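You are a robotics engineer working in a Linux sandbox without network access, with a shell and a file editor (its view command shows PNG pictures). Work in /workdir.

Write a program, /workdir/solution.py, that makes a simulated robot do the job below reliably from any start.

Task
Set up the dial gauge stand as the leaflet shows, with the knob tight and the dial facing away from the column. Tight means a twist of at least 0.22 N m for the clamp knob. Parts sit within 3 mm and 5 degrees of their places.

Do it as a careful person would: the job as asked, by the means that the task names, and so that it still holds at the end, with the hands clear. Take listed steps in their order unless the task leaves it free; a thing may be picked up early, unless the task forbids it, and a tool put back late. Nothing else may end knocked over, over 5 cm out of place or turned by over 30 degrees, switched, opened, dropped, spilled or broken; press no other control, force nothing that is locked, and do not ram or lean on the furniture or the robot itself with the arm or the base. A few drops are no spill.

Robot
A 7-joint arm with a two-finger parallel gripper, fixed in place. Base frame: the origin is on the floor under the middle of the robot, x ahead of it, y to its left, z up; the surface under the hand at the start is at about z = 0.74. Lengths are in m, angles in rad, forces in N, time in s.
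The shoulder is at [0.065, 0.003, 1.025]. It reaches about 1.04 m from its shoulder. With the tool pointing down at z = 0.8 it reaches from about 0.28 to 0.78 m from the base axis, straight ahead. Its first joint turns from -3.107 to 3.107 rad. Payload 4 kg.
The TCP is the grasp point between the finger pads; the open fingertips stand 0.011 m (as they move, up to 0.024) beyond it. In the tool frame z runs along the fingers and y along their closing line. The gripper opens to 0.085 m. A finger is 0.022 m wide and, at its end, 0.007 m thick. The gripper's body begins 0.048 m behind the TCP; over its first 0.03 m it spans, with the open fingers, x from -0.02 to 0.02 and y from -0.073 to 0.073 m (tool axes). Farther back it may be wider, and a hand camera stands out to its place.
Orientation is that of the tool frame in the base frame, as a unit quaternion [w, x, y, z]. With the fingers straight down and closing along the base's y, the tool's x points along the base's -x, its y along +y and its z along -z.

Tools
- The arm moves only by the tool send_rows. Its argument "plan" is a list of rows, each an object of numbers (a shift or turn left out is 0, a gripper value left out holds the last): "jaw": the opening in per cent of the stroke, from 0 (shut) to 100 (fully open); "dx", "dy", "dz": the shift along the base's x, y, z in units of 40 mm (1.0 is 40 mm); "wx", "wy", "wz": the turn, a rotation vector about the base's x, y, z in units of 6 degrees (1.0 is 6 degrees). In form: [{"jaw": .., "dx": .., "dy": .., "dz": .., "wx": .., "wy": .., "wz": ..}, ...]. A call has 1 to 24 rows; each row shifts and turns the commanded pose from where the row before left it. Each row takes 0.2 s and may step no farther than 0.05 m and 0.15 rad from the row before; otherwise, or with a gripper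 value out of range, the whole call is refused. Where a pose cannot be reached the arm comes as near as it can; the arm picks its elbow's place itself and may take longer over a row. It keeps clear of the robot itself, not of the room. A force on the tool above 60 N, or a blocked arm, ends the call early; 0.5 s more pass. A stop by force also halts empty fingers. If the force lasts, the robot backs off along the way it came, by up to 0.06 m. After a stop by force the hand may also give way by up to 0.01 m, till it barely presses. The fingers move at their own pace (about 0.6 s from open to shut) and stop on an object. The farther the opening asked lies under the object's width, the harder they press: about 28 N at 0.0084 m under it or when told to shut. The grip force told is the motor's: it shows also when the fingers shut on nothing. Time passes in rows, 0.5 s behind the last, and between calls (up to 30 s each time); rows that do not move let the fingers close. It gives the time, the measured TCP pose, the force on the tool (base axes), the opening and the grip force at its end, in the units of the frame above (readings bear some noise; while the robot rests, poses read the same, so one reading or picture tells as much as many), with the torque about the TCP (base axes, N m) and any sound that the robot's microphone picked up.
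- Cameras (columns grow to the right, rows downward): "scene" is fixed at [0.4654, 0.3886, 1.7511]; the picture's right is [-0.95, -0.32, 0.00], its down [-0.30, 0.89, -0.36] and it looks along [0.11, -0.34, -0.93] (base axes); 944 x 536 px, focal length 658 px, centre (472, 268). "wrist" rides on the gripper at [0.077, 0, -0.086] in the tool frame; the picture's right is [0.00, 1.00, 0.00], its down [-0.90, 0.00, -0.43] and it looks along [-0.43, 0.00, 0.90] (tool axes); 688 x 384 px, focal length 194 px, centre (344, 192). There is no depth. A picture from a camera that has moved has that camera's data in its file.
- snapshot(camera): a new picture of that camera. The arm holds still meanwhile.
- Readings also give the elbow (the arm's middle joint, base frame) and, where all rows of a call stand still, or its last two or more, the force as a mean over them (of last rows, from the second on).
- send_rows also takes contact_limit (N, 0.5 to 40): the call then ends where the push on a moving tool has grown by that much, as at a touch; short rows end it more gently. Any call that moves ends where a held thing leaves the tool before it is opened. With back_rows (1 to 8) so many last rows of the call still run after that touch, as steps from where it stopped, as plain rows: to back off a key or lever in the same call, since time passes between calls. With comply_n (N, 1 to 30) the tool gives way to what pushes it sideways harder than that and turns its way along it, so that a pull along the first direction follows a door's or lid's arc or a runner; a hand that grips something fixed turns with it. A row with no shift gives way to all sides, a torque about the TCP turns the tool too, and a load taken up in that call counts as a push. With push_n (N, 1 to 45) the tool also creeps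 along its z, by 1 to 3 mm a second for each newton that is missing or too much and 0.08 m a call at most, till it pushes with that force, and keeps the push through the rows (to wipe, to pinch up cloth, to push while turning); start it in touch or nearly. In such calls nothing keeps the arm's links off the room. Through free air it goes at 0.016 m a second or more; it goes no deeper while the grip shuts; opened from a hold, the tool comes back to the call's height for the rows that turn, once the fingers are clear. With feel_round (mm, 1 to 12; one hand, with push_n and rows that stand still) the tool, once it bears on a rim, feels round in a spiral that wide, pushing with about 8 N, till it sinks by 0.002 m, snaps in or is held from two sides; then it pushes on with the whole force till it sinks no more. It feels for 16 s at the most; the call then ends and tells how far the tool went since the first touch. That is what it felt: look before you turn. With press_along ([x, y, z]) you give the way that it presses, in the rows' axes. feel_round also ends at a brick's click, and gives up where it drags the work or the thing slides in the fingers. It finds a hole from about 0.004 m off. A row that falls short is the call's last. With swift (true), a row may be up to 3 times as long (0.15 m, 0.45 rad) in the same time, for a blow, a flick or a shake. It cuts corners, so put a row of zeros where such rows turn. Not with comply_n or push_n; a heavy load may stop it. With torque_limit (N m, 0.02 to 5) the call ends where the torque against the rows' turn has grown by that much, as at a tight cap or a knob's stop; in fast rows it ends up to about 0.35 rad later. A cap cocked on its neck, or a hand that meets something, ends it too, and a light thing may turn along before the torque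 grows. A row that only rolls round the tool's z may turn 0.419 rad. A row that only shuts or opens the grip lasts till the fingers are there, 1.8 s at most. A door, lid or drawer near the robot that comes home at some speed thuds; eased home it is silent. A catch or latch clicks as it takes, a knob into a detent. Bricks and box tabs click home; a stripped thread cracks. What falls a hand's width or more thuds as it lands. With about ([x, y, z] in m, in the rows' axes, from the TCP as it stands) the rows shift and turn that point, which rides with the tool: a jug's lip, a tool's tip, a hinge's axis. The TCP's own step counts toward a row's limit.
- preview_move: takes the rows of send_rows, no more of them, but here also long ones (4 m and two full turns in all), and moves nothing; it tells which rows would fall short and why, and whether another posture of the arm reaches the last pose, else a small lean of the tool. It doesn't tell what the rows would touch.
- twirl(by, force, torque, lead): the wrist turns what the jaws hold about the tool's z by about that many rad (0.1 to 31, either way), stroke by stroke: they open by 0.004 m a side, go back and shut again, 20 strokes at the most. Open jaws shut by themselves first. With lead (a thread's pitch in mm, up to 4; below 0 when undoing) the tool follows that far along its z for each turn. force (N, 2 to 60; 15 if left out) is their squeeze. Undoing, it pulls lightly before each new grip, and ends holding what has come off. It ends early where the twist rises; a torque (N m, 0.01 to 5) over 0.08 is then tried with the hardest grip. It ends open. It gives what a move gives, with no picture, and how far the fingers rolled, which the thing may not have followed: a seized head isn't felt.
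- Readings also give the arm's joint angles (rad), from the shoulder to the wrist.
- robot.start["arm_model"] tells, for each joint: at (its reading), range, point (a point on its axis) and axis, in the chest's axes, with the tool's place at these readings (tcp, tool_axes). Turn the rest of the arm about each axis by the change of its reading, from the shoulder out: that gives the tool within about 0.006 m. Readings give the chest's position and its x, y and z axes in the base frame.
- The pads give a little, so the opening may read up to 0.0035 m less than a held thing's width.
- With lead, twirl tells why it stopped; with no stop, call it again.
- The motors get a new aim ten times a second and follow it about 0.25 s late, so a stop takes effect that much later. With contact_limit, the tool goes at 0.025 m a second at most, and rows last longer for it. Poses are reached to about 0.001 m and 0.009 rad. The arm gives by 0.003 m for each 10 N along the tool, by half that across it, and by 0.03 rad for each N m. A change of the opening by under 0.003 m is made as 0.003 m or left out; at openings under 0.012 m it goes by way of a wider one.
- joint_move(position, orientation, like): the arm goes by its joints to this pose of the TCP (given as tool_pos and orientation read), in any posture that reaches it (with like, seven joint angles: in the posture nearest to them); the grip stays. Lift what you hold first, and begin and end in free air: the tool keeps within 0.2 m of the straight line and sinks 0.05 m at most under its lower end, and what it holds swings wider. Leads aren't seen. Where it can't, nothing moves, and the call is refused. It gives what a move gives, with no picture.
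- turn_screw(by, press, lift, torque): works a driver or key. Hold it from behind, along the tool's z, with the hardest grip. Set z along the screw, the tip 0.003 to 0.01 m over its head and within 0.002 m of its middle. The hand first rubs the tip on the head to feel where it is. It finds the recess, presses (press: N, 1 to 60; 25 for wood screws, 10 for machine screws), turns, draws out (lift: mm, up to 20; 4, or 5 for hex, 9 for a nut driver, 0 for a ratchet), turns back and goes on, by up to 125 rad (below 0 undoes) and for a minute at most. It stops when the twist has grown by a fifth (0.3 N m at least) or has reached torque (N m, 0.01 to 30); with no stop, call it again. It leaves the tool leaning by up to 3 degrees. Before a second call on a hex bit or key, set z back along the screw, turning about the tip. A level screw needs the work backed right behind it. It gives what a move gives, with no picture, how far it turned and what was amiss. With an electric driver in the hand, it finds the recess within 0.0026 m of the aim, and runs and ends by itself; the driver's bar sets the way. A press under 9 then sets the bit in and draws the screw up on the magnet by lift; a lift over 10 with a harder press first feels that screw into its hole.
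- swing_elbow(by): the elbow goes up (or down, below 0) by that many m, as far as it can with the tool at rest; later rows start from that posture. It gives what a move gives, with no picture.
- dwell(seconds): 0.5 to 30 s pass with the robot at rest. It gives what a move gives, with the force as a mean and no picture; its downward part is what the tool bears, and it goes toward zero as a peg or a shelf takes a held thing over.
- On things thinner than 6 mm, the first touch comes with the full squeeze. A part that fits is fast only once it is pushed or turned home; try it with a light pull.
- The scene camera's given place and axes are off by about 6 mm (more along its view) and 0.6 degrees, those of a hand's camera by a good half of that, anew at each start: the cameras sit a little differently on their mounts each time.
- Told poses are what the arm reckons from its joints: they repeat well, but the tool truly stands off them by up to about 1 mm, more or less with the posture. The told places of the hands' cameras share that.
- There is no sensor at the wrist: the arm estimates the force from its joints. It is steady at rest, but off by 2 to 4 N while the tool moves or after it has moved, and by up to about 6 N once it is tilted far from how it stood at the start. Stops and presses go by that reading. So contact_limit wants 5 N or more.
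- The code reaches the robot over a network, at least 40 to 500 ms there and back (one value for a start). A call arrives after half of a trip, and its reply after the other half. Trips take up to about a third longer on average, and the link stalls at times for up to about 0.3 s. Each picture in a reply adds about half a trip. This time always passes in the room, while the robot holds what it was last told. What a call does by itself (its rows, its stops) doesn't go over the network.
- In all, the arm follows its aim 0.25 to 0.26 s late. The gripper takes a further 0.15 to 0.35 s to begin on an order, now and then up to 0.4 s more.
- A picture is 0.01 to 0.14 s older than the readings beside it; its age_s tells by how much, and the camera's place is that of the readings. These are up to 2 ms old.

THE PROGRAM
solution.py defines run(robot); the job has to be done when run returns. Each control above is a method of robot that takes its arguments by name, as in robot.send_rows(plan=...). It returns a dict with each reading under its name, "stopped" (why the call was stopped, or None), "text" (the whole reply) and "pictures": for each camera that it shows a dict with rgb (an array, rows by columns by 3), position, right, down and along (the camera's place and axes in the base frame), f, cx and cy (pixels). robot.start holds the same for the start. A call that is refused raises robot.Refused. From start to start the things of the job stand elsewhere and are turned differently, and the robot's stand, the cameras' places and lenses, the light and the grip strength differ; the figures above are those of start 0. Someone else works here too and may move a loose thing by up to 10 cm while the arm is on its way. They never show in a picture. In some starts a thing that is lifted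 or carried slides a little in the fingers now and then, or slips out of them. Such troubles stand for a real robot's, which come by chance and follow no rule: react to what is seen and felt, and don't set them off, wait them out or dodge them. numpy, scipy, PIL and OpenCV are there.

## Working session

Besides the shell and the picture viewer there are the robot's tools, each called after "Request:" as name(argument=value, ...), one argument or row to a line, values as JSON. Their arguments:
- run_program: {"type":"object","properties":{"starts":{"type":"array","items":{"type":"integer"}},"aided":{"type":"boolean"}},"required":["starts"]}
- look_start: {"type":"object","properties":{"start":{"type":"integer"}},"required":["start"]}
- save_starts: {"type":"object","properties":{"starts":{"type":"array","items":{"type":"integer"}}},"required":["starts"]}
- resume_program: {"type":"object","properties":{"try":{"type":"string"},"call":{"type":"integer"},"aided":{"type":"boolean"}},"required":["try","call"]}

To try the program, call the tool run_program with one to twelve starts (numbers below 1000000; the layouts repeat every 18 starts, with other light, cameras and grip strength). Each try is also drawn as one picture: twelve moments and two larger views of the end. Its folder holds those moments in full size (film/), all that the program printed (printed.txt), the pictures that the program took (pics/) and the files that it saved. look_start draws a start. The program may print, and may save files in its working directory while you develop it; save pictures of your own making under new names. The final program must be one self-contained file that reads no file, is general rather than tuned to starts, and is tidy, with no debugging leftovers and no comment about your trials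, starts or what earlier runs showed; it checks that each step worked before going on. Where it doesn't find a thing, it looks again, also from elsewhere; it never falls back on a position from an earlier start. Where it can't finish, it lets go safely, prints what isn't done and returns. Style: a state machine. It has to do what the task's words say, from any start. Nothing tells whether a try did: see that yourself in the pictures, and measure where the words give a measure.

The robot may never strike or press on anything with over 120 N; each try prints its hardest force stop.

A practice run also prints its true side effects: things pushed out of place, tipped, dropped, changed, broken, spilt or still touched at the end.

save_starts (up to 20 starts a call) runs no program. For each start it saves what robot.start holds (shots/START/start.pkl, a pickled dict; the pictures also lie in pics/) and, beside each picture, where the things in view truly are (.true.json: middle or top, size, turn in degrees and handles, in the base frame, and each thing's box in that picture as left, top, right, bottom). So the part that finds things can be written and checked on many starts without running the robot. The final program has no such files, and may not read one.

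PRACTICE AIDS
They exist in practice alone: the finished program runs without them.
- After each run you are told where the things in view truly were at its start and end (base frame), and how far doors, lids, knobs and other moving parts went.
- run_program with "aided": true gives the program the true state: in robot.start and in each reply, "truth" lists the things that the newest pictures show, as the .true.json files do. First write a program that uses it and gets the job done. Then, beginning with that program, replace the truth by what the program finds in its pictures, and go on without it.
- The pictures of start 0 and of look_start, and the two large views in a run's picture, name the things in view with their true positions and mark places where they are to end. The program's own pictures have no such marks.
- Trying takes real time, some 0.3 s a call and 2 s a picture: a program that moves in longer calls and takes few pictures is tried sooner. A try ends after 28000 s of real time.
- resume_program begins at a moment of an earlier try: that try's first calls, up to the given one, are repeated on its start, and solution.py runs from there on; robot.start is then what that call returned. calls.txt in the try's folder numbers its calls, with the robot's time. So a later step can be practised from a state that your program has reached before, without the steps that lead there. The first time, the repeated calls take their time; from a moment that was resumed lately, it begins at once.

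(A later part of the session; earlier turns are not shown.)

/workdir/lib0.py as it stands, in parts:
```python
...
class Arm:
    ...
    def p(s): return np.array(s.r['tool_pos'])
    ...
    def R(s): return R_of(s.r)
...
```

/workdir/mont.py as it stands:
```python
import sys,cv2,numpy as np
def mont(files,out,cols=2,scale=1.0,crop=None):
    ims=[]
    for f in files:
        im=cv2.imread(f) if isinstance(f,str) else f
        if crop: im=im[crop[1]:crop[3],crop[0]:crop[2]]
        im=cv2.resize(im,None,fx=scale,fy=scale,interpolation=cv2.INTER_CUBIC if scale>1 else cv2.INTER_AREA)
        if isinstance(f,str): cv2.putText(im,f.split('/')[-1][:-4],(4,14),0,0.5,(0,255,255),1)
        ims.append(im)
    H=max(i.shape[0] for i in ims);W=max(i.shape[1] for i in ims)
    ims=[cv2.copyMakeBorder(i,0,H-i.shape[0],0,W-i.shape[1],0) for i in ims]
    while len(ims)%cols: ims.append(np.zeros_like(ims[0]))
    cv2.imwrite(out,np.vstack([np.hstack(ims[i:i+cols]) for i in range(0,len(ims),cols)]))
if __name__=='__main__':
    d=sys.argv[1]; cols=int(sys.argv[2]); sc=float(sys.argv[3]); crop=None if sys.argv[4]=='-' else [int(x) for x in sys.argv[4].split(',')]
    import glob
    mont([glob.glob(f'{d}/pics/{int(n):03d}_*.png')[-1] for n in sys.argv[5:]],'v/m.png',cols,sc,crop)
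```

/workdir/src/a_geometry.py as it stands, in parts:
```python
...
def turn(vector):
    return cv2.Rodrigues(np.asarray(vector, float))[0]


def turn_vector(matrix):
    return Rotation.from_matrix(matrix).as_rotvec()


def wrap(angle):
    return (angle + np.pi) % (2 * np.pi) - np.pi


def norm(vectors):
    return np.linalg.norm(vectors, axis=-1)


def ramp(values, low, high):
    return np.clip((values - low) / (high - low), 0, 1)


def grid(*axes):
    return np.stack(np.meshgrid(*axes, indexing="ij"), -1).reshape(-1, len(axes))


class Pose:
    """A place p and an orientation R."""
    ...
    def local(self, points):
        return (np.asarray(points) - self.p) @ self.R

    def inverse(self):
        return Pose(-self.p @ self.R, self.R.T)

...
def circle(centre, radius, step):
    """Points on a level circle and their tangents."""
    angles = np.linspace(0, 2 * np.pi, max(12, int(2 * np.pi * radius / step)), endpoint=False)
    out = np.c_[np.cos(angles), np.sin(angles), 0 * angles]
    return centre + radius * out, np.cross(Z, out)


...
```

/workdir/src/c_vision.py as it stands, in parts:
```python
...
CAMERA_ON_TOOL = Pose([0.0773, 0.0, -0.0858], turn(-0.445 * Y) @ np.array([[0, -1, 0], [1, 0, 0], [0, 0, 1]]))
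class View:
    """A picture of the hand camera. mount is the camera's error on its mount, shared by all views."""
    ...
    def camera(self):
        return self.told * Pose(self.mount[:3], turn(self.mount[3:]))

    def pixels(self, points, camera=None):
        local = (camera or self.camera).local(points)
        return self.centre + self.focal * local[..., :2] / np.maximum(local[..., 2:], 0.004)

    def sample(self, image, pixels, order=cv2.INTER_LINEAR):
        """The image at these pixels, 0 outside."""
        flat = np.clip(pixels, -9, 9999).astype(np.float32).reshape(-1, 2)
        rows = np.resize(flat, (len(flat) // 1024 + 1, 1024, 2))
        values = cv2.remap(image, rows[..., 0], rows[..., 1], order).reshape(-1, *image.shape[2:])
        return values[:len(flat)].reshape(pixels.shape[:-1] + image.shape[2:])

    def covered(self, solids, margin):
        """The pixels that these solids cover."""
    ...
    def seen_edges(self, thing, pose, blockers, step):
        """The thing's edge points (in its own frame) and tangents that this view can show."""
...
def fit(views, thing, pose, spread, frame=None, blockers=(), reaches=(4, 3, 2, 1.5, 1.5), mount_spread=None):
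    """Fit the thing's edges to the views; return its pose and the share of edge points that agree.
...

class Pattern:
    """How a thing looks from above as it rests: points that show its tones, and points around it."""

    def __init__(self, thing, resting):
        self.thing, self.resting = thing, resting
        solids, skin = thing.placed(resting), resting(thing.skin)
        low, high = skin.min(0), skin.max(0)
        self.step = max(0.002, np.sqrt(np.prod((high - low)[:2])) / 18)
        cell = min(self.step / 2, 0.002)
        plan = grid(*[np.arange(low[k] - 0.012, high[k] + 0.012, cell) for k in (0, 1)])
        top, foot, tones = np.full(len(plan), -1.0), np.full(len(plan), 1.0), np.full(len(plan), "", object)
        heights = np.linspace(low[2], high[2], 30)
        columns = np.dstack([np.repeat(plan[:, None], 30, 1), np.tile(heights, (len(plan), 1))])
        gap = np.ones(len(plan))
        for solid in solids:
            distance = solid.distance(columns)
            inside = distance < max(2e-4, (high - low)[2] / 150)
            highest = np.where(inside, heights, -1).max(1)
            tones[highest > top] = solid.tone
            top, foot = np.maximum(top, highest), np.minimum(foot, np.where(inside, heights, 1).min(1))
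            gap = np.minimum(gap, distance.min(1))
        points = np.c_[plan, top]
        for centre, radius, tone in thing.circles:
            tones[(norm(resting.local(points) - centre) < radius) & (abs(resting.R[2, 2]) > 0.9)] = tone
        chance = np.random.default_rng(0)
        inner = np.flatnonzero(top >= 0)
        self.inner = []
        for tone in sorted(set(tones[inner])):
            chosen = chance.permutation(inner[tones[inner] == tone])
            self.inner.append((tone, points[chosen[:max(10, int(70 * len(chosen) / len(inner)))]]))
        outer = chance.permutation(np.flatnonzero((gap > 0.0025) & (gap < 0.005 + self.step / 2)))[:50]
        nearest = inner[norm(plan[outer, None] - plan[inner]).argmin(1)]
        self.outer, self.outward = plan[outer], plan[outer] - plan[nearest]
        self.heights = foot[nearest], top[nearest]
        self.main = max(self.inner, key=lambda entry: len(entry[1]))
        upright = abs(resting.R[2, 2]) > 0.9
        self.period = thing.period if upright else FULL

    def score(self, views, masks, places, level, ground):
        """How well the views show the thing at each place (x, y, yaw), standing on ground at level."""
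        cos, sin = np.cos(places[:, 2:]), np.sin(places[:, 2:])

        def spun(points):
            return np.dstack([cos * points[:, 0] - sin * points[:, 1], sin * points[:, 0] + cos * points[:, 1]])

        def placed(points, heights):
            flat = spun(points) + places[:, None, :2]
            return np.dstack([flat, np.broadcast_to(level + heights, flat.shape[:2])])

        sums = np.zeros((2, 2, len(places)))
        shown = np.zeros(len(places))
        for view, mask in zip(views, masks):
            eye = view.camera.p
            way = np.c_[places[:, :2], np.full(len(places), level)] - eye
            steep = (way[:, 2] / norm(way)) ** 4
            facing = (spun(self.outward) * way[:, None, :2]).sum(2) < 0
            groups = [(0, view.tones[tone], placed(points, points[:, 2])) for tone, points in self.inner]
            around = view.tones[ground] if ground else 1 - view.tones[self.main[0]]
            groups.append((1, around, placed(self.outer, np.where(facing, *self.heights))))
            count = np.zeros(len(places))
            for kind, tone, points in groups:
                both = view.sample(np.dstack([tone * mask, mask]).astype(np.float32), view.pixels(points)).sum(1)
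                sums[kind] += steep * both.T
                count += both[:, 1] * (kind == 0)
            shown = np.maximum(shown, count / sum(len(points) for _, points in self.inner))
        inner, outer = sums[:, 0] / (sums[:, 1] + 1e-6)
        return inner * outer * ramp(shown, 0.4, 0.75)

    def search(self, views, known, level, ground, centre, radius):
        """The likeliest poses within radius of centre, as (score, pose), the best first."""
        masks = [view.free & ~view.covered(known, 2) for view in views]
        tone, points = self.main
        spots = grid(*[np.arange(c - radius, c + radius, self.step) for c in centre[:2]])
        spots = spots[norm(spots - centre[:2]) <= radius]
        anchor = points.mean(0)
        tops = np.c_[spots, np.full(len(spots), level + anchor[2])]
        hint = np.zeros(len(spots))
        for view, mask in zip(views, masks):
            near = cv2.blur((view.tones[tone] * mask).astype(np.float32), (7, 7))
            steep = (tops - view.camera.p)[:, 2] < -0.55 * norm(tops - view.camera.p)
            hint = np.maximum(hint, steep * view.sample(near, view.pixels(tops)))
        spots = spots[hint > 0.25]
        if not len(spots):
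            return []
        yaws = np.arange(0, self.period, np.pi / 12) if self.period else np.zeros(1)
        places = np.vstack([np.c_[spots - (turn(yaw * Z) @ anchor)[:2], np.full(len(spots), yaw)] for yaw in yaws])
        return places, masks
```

```bash
cd /workdir/src; python3 - <<'E'
s=open('c_vision.py').read()
s=s[:s.index('class Pattern:')]
s+='''class Pattern:
    """How a thing looks from above as it rests: points that show its tones, and points around it."""

    def __init__(self, thing, resting):
        self.thing, self.resting = thing, resting
        self.period = thing.period if abs(resting.R[2, 2]) > 0.9 else FULL
        skin = resting(thing.skin)
        low, high = skin.min(0), skin.max(0)
        self.step = max(0.0025, np.sqrt(np.prod((high - low)[:2])) / 16)
        plan = grid(*[np.arange(low[k] - 0.012, high[k] + 0.012, self.step / 2) for k in (0, 1)])
        heights = np.linspace(low[2], high[2], 40)
        columns = np.dstack([np.repeat(plan[:, None], len(heights), 1), np.tile(heights, (len(plan), 1))])
        top, foot, gap = -np.ones(len(plan)), np.ones(len(plan)), np.ones(len(plan))
        tones = np.full(len(plan), "", object)
        for solid in thing.placed(resting):
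            distance = solid.distance(columns)
            inside = distance < 1e-4
            highest = np.where(inside, heights, -1).max(1)
            tones[highest > top] = solid.tone
            top, foot = np.maximum(top, highest), np.minimum(foot, np.where(inside, heights, 1).min(1))
            gap = np.minimum(gap, distance.min(1))
        points = np.c_[plan, top]
        for centre, radius, tone in thing.circles:
            tones[(norm(resting.local(points) - centre) < radius) & (resting.R[2, 2] ** 2 > 0.9)] = tone
        shuffled = np.random.default_rng(0).permutation
        inner = np.flatnonzero(top >= 0)
        self.inner = []
        for tone in sorted(set(tones[inner])):
            chosen = shuffled(inner[tones[inner] == tone])
            self.inner.append((tone, points[chosen[:max(12, int(60 * len(chosen) / len(inner)))]]))
        self.inner.sort(key=lambda group: -len(group[1]))
        outer = shuffled(np.flatnonzero((gap > 0.002) & (gap < 0.004 + self.step / 2)))[:48]
        nearest = inner[norm(plan[outer, None] - plan[inner]).argmin(1)]
        self.outer, self.outward = plan[outer], plan[outer] - plan[nearest]
        self.heights = foot[nearest], top[nearest]

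    def score(self, views, masks, places, level, ground):
        """How well the views show the thing at each place (x, y, yaw), with the tone ground around it."""
        cos, sin = np.cos(places[:, 2:]), np.sin(places[:, 2:])

        def spun(points):
            return np.dstack([cos * points[:, 0] - sin * points[:, 1], sin * points[:, 0] + cos * points[:, 1]])

        def placed(points, heights):
            flat = spun(points) + places[:, None, :2]
            return np.dstack([flat, np.broadcast_to(level + heights, flat.shape[:2])])

        inner = [(tone, placed(points, points[:, 2])) for tone, points in self.inner]
        sums, shown = np.zeros((2, 2, len(places))), np.zeros(len(places))
        for view, mask in zip(views, masks):
            way = np.c_[places[:, :2], np.full(len(places), level)] - view.camera.p
            steep = -way[:, 2] / norm(way)
            near = steep > 0.5
            if not near.any():
                continue

            def seen(tone, points):
                return view.sample(np.dstack([tone * mask, mask]), view.pixels(points[near])).sum(1).T

            facing = (spun(self.outward) * way[:, None, :2]).sum(2) < 0
            around = view.tones[ground] if ground else 1 - view.tones[self.inner[0][0]]
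            inside = sum(seen(view.tones[tone], points) for tone, points in inner)
            outside = seen(around, placed(self.outer, np.where(facing, *self.heights)))
            sums[:, :, near] += np.array([inside, outside]) * steep[near] ** 4
            shown[near] = np.maximum(shown[near], inside[1] / sum(points.shape[1] for _, points in inner))
        return np.prod(sums[:, 0] / (sums[:, 1] + 1e-6), 0) * ramp(shown, 0.35, 0.7)

    def likely_places(self, views, masks, level, ground, centre, radius):
        """The places around centre that are worth scoring: the thing's main tone with ground near it."""
        tone, points = self.inner[0]
        anchor = points.mean(0)
        spots = grid(*[np.arange(c - radius, c + radius, self.step) for c in centre[:2]], [level + anchor[2]])
        spots = spots[norm((spots - centre)[:, :2]) <= radius]
        rim = circle(0, norm(self.outer - anchor[:2]).max(), 1)[0]
        worth = np.zeros(len(spots), bool)
        for view, mask in zip(views, masks):
            way = spots - view.camera.p
            nearby = cv2.blur(view.tones[tone] * mask, (7, 7))
            hits = np.flatnonzero((way[:, 2] < -0.5 * norm(way)) & (view.sample(nearby, view.pixels(spots)) > 0.3))
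            if ground and len(hits):
                hits = hits[view.sample(view.tones[ground], view.pixels(spots[hits, None] + rim)).mean(1) > 0.3]
            worth[hits] = True
        yaws = np.arange(0, self.period, np.pi / 12) if self.period else np.zeros(1)
        return np.vstack([np.c_[(spots[worth] - turn(yaw * Z) @ anchor)[:, :2], np.full(worth.sum(), yaw)]
                          for yaw in yaws])

    def search(self, views, known, level, ground, centre, radius):
        """The thing's likeliest pose around centre, and its merit from 0 to 1. known are other solids."""
        masks = [(view.free & ~view.covered(known, 1)).astype(np.float32) for view in views]
        places = self.likely_places(views, masks, level, ground, centre, radius)
        scores = np.concatenate([self.score(views, masks, some, level, ground)
                                 for some in np.array_split(places, len(places) // 4000 + 1)])
        best = 0.0, None
        for _ in range(4):
            if not len(scores) or scores.max() < max(0.25, 0.8 * best[0]):
                break
            place = places[scores.argmax()]
            scores[(norm(places[:, :2] - place[:2]) < 0.02) & (np.abs(wrap(places[:, 2] - place[2])) < 0.6)] = 0
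            steps = np.linspace(-1, 1, 5)
            finer = place + grid(steps * self.step, steps * self.step, steps * 0.18 if self.period else [0])
            place = finer[self.score(views, masks, finer, level, ground).argmax()]
            pose = Pose([*place[:2], level], turn(place[2] * Z)) * self.resting
            close = closest_views(views, pose(self.thing.middle), 2)
            pose, share = fit(close, self.thing, pose, [0.004, 0.004, 0, 0, 0, 0.15 * bool(self.period)],
                              blockers=known)
            flat = pose * self.resting.inverse()
            place = np.array([[*flat.p[:2], np.arctan2(flat.R[1, 0], flat.R[0, 0])]])
            merit = self.score(views, masks, place, level, ground)[0] * (0.5 + 0.5 * ramp(share, 0.2, 0.8))
            best = max(best, (merit, pose), key=lambda entry: entry[0])
        return best


def closest_views(views, point, count):
    """The views that show the point best: from near, and clear of the fingers."""
    def shows(view):
        near = view.pixels(point + circle(0, 0.02, 1)[0])
        return (view.sample(view.free.astype(np.float32), near).mean() + 0.01) / norm(point - view.camera.p) ** 2

    ranked = sorted(views, key=shows, reverse=True)[:count]
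    return [view for view in ranked if shows(view) > 0.5 * shows(ranked[0])]


def find_leaflet(views, level, base):
    """The pose of the leaflet that stands behind the base, by the bench in front of it and beside it."""
    up = LEAFLET.solids[0].pose.R[:, 2]
    across = np.outer(np.linspace(-0.2, 0.2, 11), Y)
    ends = [np.outer([0.02, 0.05, 0.08], up) + side * Y for side in (-1, 1)]
    groups = [("paper", across + 0.015 * up), ("bench", across - 0.012 * X)]
    groups += [(tone, end * [1, half, 1]) for end in ends for tone, half in (("paper", 0.2), ("bench", 0.225))]
    best = 0.4, None
    feet = grid(base[0] + np.arange(0.06, 0.4, 0.008), base[1] + np.arange(-0.3, 0.3, 0.012), [level])
    for yaw in np.arange(-0.7, 0.71, 0.05):
        score = np.ones(len(feet))
        for tone, points in groups:
            points = feet[:, None] + points @ turn(yaw * Z).T
            sums = sum(view.sample(np.dstack([view.tones[tone] * view.free, view.free]), view.pixels(points)).sum(1)
                       for view in views)
            score *= sums[:, 0] / (sums[:, 1] + 0.1)
        best = max(best, (score.max(), Pose(feet[score.argmax()], turn(yaw * Z))), key=lambda entry: entry[0])
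    if best[1] is None:
        return None
    return fit(closest_views(views, best[1].p, 3), LEAFLET, best[1], [0.01, 0.01, 0, 0, 0, 0.05],
               reaches=(8, 5, 3, 2))[0]


'''
open('c_vision.py','w').write(s)
E
cd ..; cat > dv.py <<'E'
import pickle,glob,time,sys,numpy as np,cv2
from mont import mont
np.set_printoptions(precision=4,suppress=True,linewidth=200)
for f in ('a_geometry','b_things','c_vision'): exec(compile(open(f'src/{f}.py').read(),f'src/{f}.py','exec'))
def tool_of(r):
    w,x,y,z=r['orientation']; return Pose(r['tool_pos'],Rotation.from_quat([x,y,z,w]).as_matrix())
def overlay(v,items,k=4,pad=14,whole=False,blockers=()):
    P=[pose(v.seen_edges(t,pose,blockers,2.5*norm(pose.p-v.camera.p)/v.focal)[0]) for t,pose in items]
    uv=v.pixels(np.vstack(P+[items[0][1].p[None]]))
    a=np.zeros(2,int) if whole else np.clip(uv.min(0)-pad,0,v.size-20).astype(int); b=v.size if whole else np.clip(uv.max(0)+pad,a+10,v.size).astype(int)
    im=cv2.resize(np.clip(v.image,0,255).astype(np.uint8)[a[1]:b[1],a[0]:b[0],::-1],None,fx=k,fy=k,interpolation=cv2.INTER_CUBIC)
    for q in (uv-a+.5)*k-.5: cv2.circle(im,tuple(int(round(t)) for t in q),1 if k>2 else 0,(0,0,255),-1)
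    return im
E
cat > t_det.py <<'E'
from dv import *
L=pickle.load(open('runs/008_start2/log.pkl','rb'))
for l in L[:3]:
    v=View(l[2],np.zeros(6),tool_of(l[1]),.085); c=tool_of(l[1]).inverse()*v.told; print(c.p,turn_vector(c.R@CAMERA_ON_TOOL.R.T))
t=time.time(); PAT={th:Pattern(th,Pose()) for th in PARTS+[BASE,REST]}; print('pat',time.time()-t)
ims=[]
for s in [2,3,4,5,7,9,11,12,13,14,15,16]:
    L=pickle.load(open(f'runs/008_start{s}/log.pkl','rb')); T={t['name']:t for l in L for t in l[3]}
    t=time.time(); m=np.zeros(6); V=[View(l[2],m,tool_of(l[1]),.085) for l in L]; out=[]; found={}
    c=np.array([.65,0.05,0]); ts=[time.time()-t]
    for th in [BASE,LEAFLET,REST,BUSH,BRACKET,GAUGE,KNOB,SLEEVE,ANVIL,CYLINDER]:
        t=time.time()
        known=[x for k,p in found.items() for x in k.placed(p)]
        if th is LEAFLET: sc,p=1,find_leaflet(V,.74,found[BASE].p)
        elif th is BUSH: sc,p=PAT[th].search(V,[],.782,None,found[REST].p,.05)
        else: sc,p=PAT[th].search(V,known,.74,'bench',c,.6)
        ts.append(time.time()-t)
        if p is None: out.append(th.name[-5:]+' none'); continue
        found[th]=p; tr=T.get({'granite base':'granite stand base'}.get(th.name,th.name))
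        cen=p([-.019,0,0] if th is BRACKET else [.0215,0,0] if th is GAUGE else [0,0,0])
        e=norm(cen[:2]-tr['centre'][:2])*1000 if tr else -1
        yaw=np.degrees(np.arctan2(p.R[1,0],p.R[0,0])); dy=np.degrees(wrap(np.radians(yaw-tr['yaw']))) if tr and th.period else yaw*bool(th.period)
        out.append('%s %.2f %.0f'%(th.name[-5:],sc,e)+('/%.0f'%dy if th.period else ''))
    print(s,' | '.join(out),np.round(ts,1).sum())
    if s in (2,7,14,15): ims.append(overlay(V[3],list(found.items()),1,whole=True)); ims.append((np.dstack([V[3].tones['blue']+V[3].tones['black']*.6,V[3].tones['bench']*.6,V[3].tones['steel']])*V[3].free[...,None]*255).clip(0,255).astype(np.uint8))
print(np.round(ts,2))
mont(ims,'v/m.png',2)
E
python3 t_det.py
```

```text
[ 0.0773 -0.0004 -0.0859] [-0.0016 -0.0003  0.0005]
[ 0.0771 -0.0002 -0.0865] [-0.0018  0.0003 -0.0018]
[ 0.0775 -0.0001 -0.0861] [-0.0024 -0.001   0.0006]
pat 0.20760536193847656
2  base 0.55 1/91 | aflet 1.00 -1/-0 |  rest 0.50 1/-180 |  bush 0.39 2 | acket 0.61 2/90 | gauge 0.72 1/-89 |  knob 0.73 1 | leeve 0.55 1 | anvil 0.86 2 | inder 0.75 2 11.6
3  base 0.51 3/90 | aflet 1.00 -1/2 |  rest 0.55 237/91 |  bush none | acket 0.68 3/90 | gauge 0.47 4/-90 |  knob 0.55 1 | leeve 0.55 1 | anvil 0.89 5 | inder 0.70 3 10.8
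4  base 0.51 1/90 | aflet 1.00 -1/-0 |  rest 0.56 0/-180 |  bush 0.54 2 | acket 0.57 1/93 | gauge 0.61 0/-90 |  knob 0.74 0 | leeve 0.63 3 | anvil 0.67 2 | inder 0.60 3 9.200000000000001
5  base 0.61 3/89 | aflet 1.00 -1/1 |  rest 0.62 7/180 |  bush 0.42 7 | acket 0.53 7/90 | gauge 0.57 4/-90 |  knob 0.59 3 | leeve 0.55 3 | anvil 0.80 5 | inder 0.79 4 9.4
7  base 0.47 4/89 | aflet 1.00 -1/-8 |  rest 0.45 3/180 |  bush 0.61 3 | acket 0.57 6/90 | gauge 0.53 2/-89 |  knob 0.78 2 | leeve 0.52 3 | anvil 0.64 0 | inder 0.55 4 10.0
9  base 0.67 3/90 | aflet 1.00 -1/1 |  rest 0.70 5/-179 |  bush 0.50 3 | acket 0.66 3/91 | gauge 0.61 3/-88 |  knob 0.67 4 | leeve 0.56 4 | anvil 0.76 5 | inder 0.71 5 9.500000000000002
11  base 0.55 3/90 | aflet 1.00 -1/-1 |  rest 0.53 2/180 |  bush 0.49 4 | acket 0.63 1/90 | gauge 0.51 2/-87 |  knob 0.85 2 | leeve 0.51 4 | anvil 0.73 2 | inder 0.65 1 8.8
12  base 0.69 3/90 | aflet 1.00 -1/-3 |  rest 0.61 251/111 |  bush none | acket 0.83 3/90 | gauge 0.63 3/-90 |  knob 0.66 3 | leeve 0.67 3 | anvil 0.79 4 | inder 0.91 3 10.1
13  base 0.48 9/92 | aflet 1.00 -1/-0 |  rest 0.57 17/180 |  bush 0.44 6 | acket 0.52 6/90 | gauge 0.50 10/-89 |  knob 0.57 8 | leeve 0.51 8 | anvil 0.65 6 | inder 0.67 11 9.900000000000002
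14  base 0.54 3/-90 | aflet 1.00 -1/11 |  rest 0.44 468/166 |  bush none | acket 0.85 7/90 | gauge 0.58 4/-90 |  knob 0.68 5 | leeve 0.70 5 | anvil 0.81 6 | inder 0.79 7 11.7
15  base 0.70 5/90 | aflet 1.00 -1/3 |  rest 0.69 7/-180 |  bush 0.60 7 | acket 0.74 5/89 | gauge 0.61 7/-90 |  knob 0.86 5 | leeve 0.73 6 | anvil 0.85 6 | inder 0.76 7 12.000000000000002
16  base 0.77 2/91 | aflet 1.00 -1/-2 |  rest 0.76 1/180 |  bush 0.64 2 | acket 0.81 2/90 | gauge 0.63 2/-89 |  knob 0.79 2 | leeve 0.75 2 | anvil 0.95 2 | inder 0.97 2 9.200000000000001
[0.22 1.66 1.45 1.99 0.07 1.01 1.75 0.22 0.35 0.24 0.26]
```

View /workdir/v/m.png

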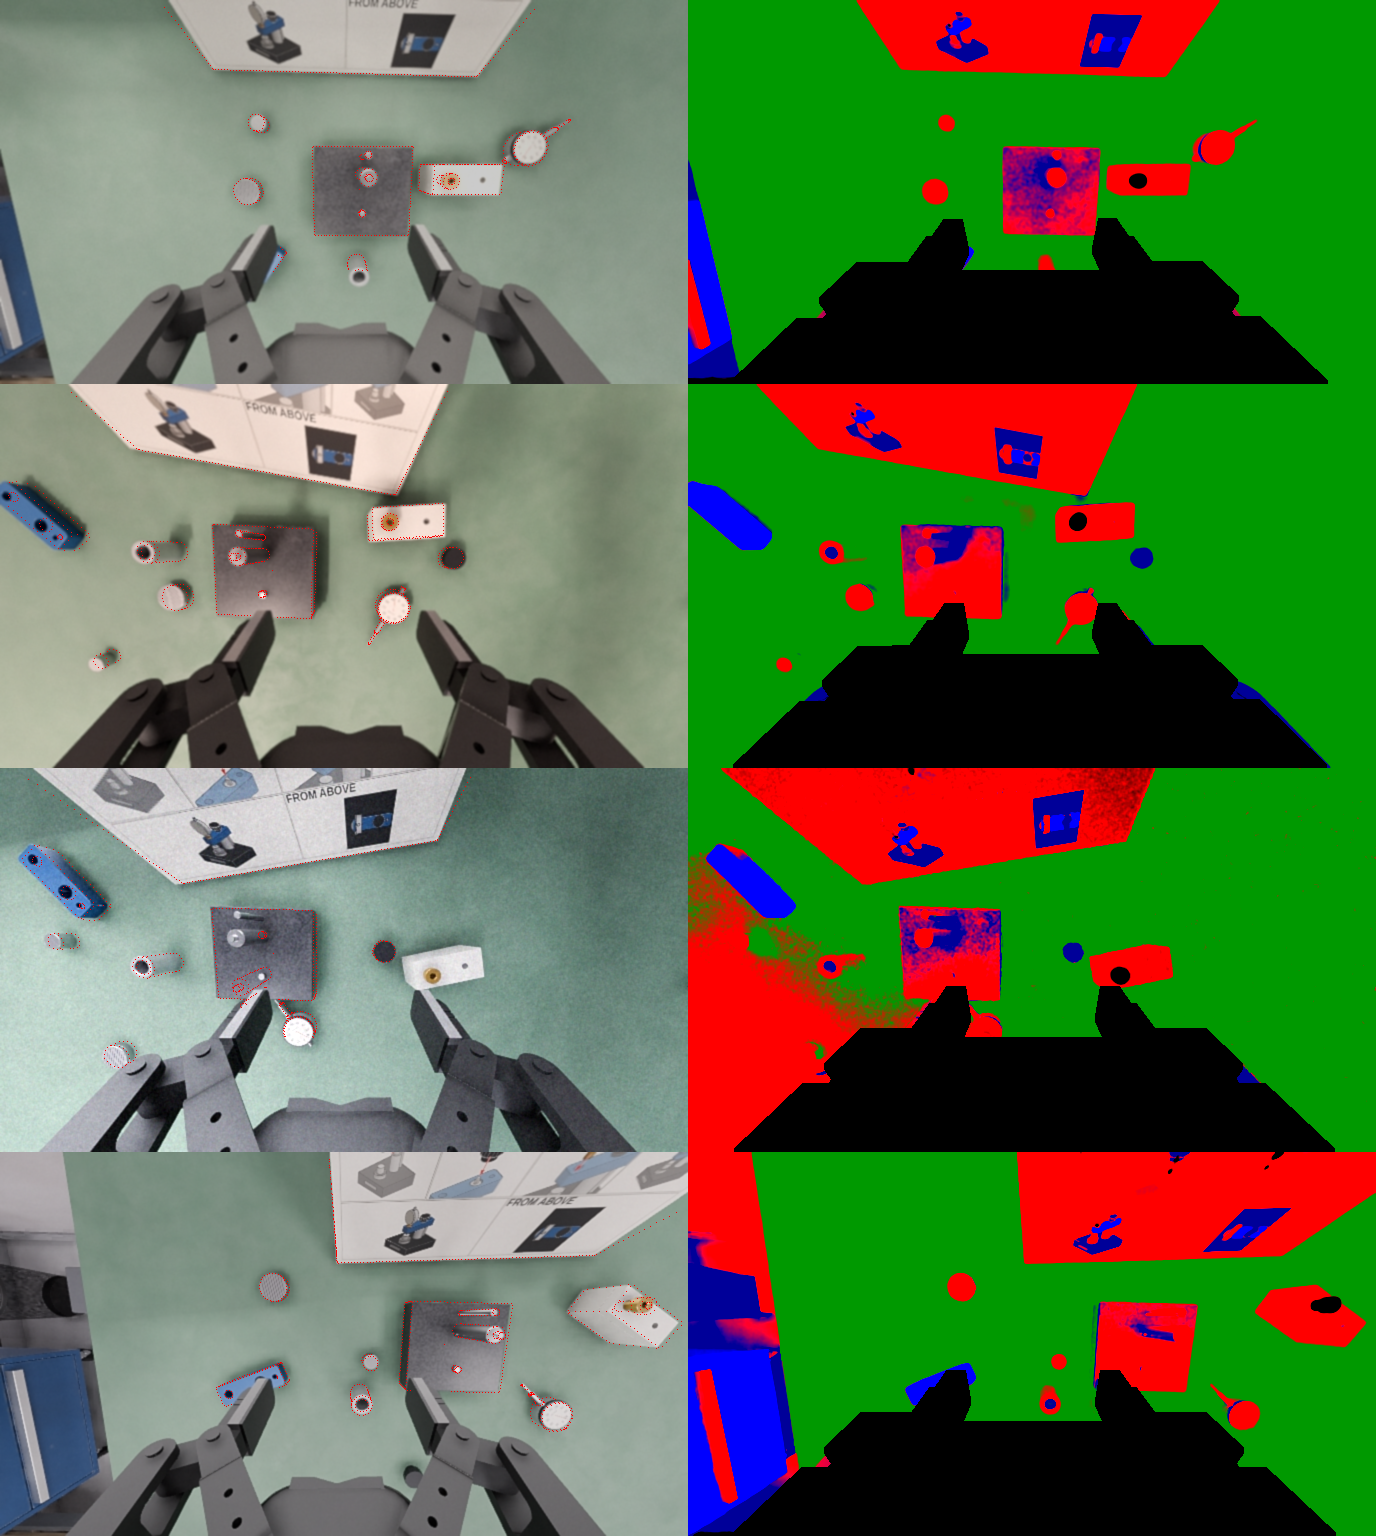

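```bash
cd /workdir; ls; ls src runs; wc -l src/*.py; cat src/a_geometry.py src/b_things.py
```

```text
col1.py
dv.py
exp.py
geo1.py
geo2.py
geo3.py
geo4.py
geo5.py
lib0.py
mont.py
pics
runs
shots
solution.py
src
start0
t_det.py
tt.py
v
vis0.py
vis1.py
x1.npy
runs:
002_start4
003_start0
004_start0
005_start0
006_start1
007_start0
008_start11
008_start12
008_start13
008_start14
008_start15
008_start16
008_start2
008_start3
008_start4
008_start5
008_start7
008_start9

src:
a_geometry.py
b_things.py
c_vision.py
  171 src/a_geometry.py
   80 src/b_things.py
  309 src/c_vision.py
  560 total
"""Set up the dial gauge stand as its leaflet shows.

The hand camera finds every part by colour and shape and then fits a model of the part to the
edges in the picture. A state machine takes the parts in the leaflet's order: find, plan, pick,
carry, align, seat, check. Lengths are in m, angles in rad, forces in N.
"""
import itertools

import cv2
import numpy as np
from scipy.spatial.transform import Rotation

# ---------------------------------------------------------------------------- geometry

X, Y, Z = np.eye(3)
TOOL_DOWN = np.diag([1.0, -1.0, -1.0])


def turn(vector):
    return cv2.Rodrigues(np.asarray(vector, float))[0]


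def turn_vector(matrix):
    return Rotation.from_matrix(matrix).as_rotvec()


def wrap(angle):
    return (angle + np.pi) % (2 * np.pi) - np.pi


def norm(vectors):
    return np.linalg.norm(vectors, axis=-1)


def ramp(values, low, high):
    return np.clip((values - low) / (high - low), 0, 1)


def grid(*axes):
    return np.stack(np.meshgrid(*axes, indexing="ij"), -1).reshape(-1, len(axes))


class Pose:
    """A place p and an orientation R."""

    def __init__(self, p=(0, 0, 0), R=np.eye(3)):
        self.p, self.R = np.array(p, float), np.array(R, float)

    def __mul__(self, other):
        return Pose(self.p + self.R @ other.p, self.R @ other.R)

    def __call__(self, points):
        return np.asarray(points) @ self.R.T + self.p

    def local(self, points):
        return (np.asarray(points) - self.p) @ self.R

    def inverse(self):
        return Pose(-self.p @ self.R, self.R.T)

    def shifted(self, by):
        return Pose(self.p + by, self.R)

    def turned(self, vector, about):
        spin = turn(vector)
        return Pose(about + spin @ (self.p - about), spin @ self.R)

    def nudged(self, step, frame):
        """Shifted by step[:3] and turned by step[3:], in the axes and about the origin of frame."""
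        return self.turned(frame.R @ step[3:], frame.p).shifted(frame.R @ step[:3])


def hand_axes(yaw, lean=0.0):
    """The tool pointing down with its camera toward yaw, then leant so that it points that way."""
    return turn(yaw * Z) @ turn(-lean * Y) @ TOOL_DOWN


def circle(centre, radius, step):
    """Points on a level circle and their tangents."""
    angles = np.linspace(0, 2 * np.pi, max(12, int(2 * np.pi * radius / step)), endpoint=False)
    out = np.c_[np.cos(angles), np.sin(angles), 0 * angles]
    return centre + radius * out, np.cross(Z, out)


def segment(a, b, step):
    """Points on a straight line and their tangents."""
    count = max(2, int(norm(b - a) / step))
    share = (np.arange(count)[:, None] + 0.5) / count
    return a + share * (b - a), np.tile((b - a) / norm(b - a), (count, 1))


class Solid:
    """A box, or a cylinder about its z, with a tone that names its colour."""

    def __init__(self, pose, half, is_round, tone=None):
        self.pose, self.half, self.is_round, self.tone = pose, np.array(half), is_round, tone

    def placed(self, pose):
        return Solid(pose * self.pose, self.half, self.is_round, self.tone)

    def distance(self, points):
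        local = np.abs(self.pose.local(points))
        if self.is_round:
            over = np.stack([norm(local[..., :2]), local[..., 2]], -1) - self.half[1:]
        else:
            over = local - self.half
        return norm(np.maximum(over, 0)) + np.minimum(over.max(-1), 0)

    def hides(self, eye, points, grown=-3e-4):
        """Which of the points lie in or behind the solid, as seen from eye."""
        start, half = self.pose.local(eye), self.half + grown
        way = self.pose.local(points) - start + 1e-12
        a, b = (-half - start) / way, (half - start) / way
        enter, leave = np.minimum(a, b).max(-1), np.maximum(a, b).min(-1)
        if self.is_round:
            square = (way[..., :2] ** 2).sum(-1)
            middle = -way[..., :2] @ start[:2] / square
            reach = np.sqrt(np.maximum(middle ** 2 - (start[:2] @ start[:2] - half[0] ** 2) / square, 0))
            enter, leave = np.maximum(enter, middle - reach), np.minimum(leave, middle + reach)
        return (enter < leave) & (enter < 1) & (leave > 0)

    def edges(self, eye, step):
        """The solid's edges and, for a cylinder, the two flanks that eye sees as its outline."""
        radius, height = self.half[0], self.half[2] * Z
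        if self.is_round:
            start = self.pose.local(eye)
            spread = np.arccos(min(1, radius / (norm(start[:2]) + 1e-9)))
            flanks = [turn((np.arctan2(start[1], start[0]) + side * spread) * Z) @ X * radius
                      for side in (-1, 1)]
            curves = [circle(-height, radius, step), circle(height, radius, step)]
            curves += [segment(flank - height, flank + height, step) for flank in flanks]
        else:
            curves = [segment(np.roll([-1, u, v], k) * self.half, np.roll([1, u, v], k) * self.half, step)
                      for k in range(3) for u in (-1, 1) for v in (-1, 1)]
        return [(self.pose(points), tangents @ self.pose.R.T) for points, tangents in curves]

    def skin(self, step):
        """Points all over the surface."""
        axes = [np.linspace(-h, h, int(2 * h / step) + 2) for h in self.half]
        if self.is_round:
            rims = [circle(z * Z, self.half[0], step)[0] for z in axes[2]]
            return self.pose(np.vstack(rims + [np.outer(axes[2][[0, -1]], Z)]))
        points = grid(*axes)
        return self.pose(points[(np.abs(points) > self.half - 1e-9).any(1)])


def block(xs, ys, zs, tone=None):
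    ends = np.sort([xs, ys, zs], axis=1) / 1000
    return Solid(Pose(ends.mean(1)), (ends[:, 1] - ends[:, 0]) / 2, False, tone)


def post(radius, zs, tone=None, x=0):
    return Solid(Pose(np.array([x, 0, np.mean(zs)]) / 1000),
                 np.array([radius, radius, (zs[1] - zs[0]) / 2]) / 1000, True, tone)


def rod(radius, xs, z, tone=None):
    return Solid(Pose(np.array([np.mean(xs), 0, z]) / 1000, turn(np.pi / 2 * Y)),
                 np.array([radius, radius, (xs[1] - xs[0]) / 2]) / 1000, True, tone)


def clearance(points, solids):
    """For each set of points (the last axis but one), the least distance to the solids."""
    least = np.full(points.shape[:-2], 1.0)
    low, high = points.reshape(-1, 3).min(0), points.reshape(-1, 3).max(0)
    for solid in solids:
        if norm(solid.pose.p - np.clip(solid.pose.p, low, high)) < norm(solid.half) + 0.04:
            least = np.minimum(least, solid.distance(points).min(-1))
    return least


# ---------------------------------------------------------------------------- the things

class Thing:
    """A model: solids, and circles (x, z, radius, tone) on their faces, both given in mm.

    The origin lies under the thing as it rests the right way up. period is the turn about the
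    vertical after which it looks the same, 0 for a round thing.
    """

    def __init__(self, name, solids, circles=(), period=0.0):
        self.name, self.solids, self.period = name, solids, period
        self.circles = [(np.array([x, 0, z]) / 1000, r / 1000, tone) for x, z, r, tone in circles]
        self.skin = np.vstack([solid.skin(0.008) for solid in solids])
        self.middle = solids[0].pose.p

    def placed(self, pose):
        return [solid.placed(pose) for solid in self.solids]

    def edges(self, eye, step):
        """The points on edges that the thing itself does not hide from eye, and their tangents."""
        curves = [curve for solid in self.solids for curve in solid.edges(eye, step)]
        curves += [circle(centre, radius, step) for centre, radius, _ in self.circles]
        points, tangents = (np.vstack(each) for each in zip(*curves))
        seen = ~np.any([solid.hides(eye, points) for solid in self.solids], 0)
        return points[seen], tangents[seen]


FULL = 2 * np.pi
STUB_X, COLUMN_X, PIN_X = -32, 28, 54

BASE = Thing("granite base", [
    block((-69.7, 69.7), (-75, 75), (3, 39.6), "granite"), post(5, (39.6, 47.2), "steel", STUB_X),
    post(10, (39.6, 112.2), "steel", COLUMN_X), post(4, (112.2, 120.3), "steel", COLUMN_X),
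    post(4, (39.6, 107.2), "steel", PIN_X)], period=FULL)
REST = Thing("gauge rest", [block((-50, 50), (-22, 22), (0, 54), "white")], period=np.pi)
LEAFLET = Thing("leaflet", [Solid(Pose([0.0491, 0, 0.1322], turn(0.349 * Y)), [0.001, 0.21, 0.141],
                                  False, "paper")], period=FULL)
ANVIL = Thing("grooved anvil", [post(22, (0, 13.1), "steel")])
CYLINDER = Thing("setting cylinder", [post(12.5, (0, 19.6), "steel")])
SLEEVE = Thing("height sleeve", [post(16, (0, 51.8), "steel")],
               [(0, 51.8, 10.4, "hole"), (0, 0, 10.4, "hole")])
BRACKET = Thing("gauge bracket", [block((-76, 38), (-18, 18), (0, 21.6), "blue")],
                [(x, z, r, "hole") for x, r in ((0, 10.3), (26, 4.2), (-60, 7.1)) for z in (0, 21.6)], FULL)
KNOB = Thing("clamp knob", [post(17.3, (9, 21.8), "black"), post(11.5, (0, 9), "black")])
BUSH = Thing("flanged bush", [post(11, (20, 27.8), "brass"), post(7, (0, 20), "brass")],
             [(0, 27.8, 4.5, "hole")])
GAUGE = Thing("dial gauge", [
    post(27.6, (0, 19.7), "white"), rod(4, (20, 55.5), 9.5, "rod"), rod(1.5, (55.5, 80), 9.5, "rod"),
    rod(4, (-37, -20), 9.5, "rod"), rod(6, (20, 32), 9.5, "rod")], [(0, 19.7, 25.4, "white")], FULL)
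PARTS = [ANVIL, CYLINDER, SLEEVE, BRACKET, KNOB, BUSH, GAUGE]


def fingertip(opening):
    """How far the fingertips stand beyond the TCP: they swing forward as they shut."""
    return 0.011 + np.sqrt(0.05715 ** 2 - (opening / 2 - 0.005) ** 2) - 0.0431


def gripper(opening):
    """The fingers and the palm as solids in the tool frame."""
    gap, tip = 500 * opening, 1000 * fingertip(opening)
    solids = [block((-20, 20), (-30, 30), (-80, -47))]
    for side in (-1, 1):
        solids += [block((-11.2, 11.2), (side * gap, side * (gap + 7.5)), (tip - 38, tip)),
                   block((-8, 8), (side * (gap + 7), side * (gap + 13)), (tip - 38, tip - 12)),
                   block((-14, 14), (side * (gap + 1), side * (gap + 30)), (tip - 52, tip - 36)),
                   block((-20, 20), (0, side * (gap + 16)), (-80, tip - 46)),
                   block((-14, 14), (0, side * min(73, gap + 46)), (-80, -48))]
    return solids


HAND_BODY = [post(43, (-200, -80)), block((62, 105), (-17, 17), (-123, -77)),
             block((0, 99), (-48, 48), (-166, -127)), block((-61, -30), (-26, 26), (-136, -80))]
HAND_BODY_SKIN = np.vstack([solid.skin(0.016) for solid in HAND_BODY])


def hand_skin(opening):
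    """Points all over the hand, in the tool frame."""
    return np.vstack([solid.skin(0.011) for solid in gripper(opening)] + [HAND_BODY_SKIN])
```

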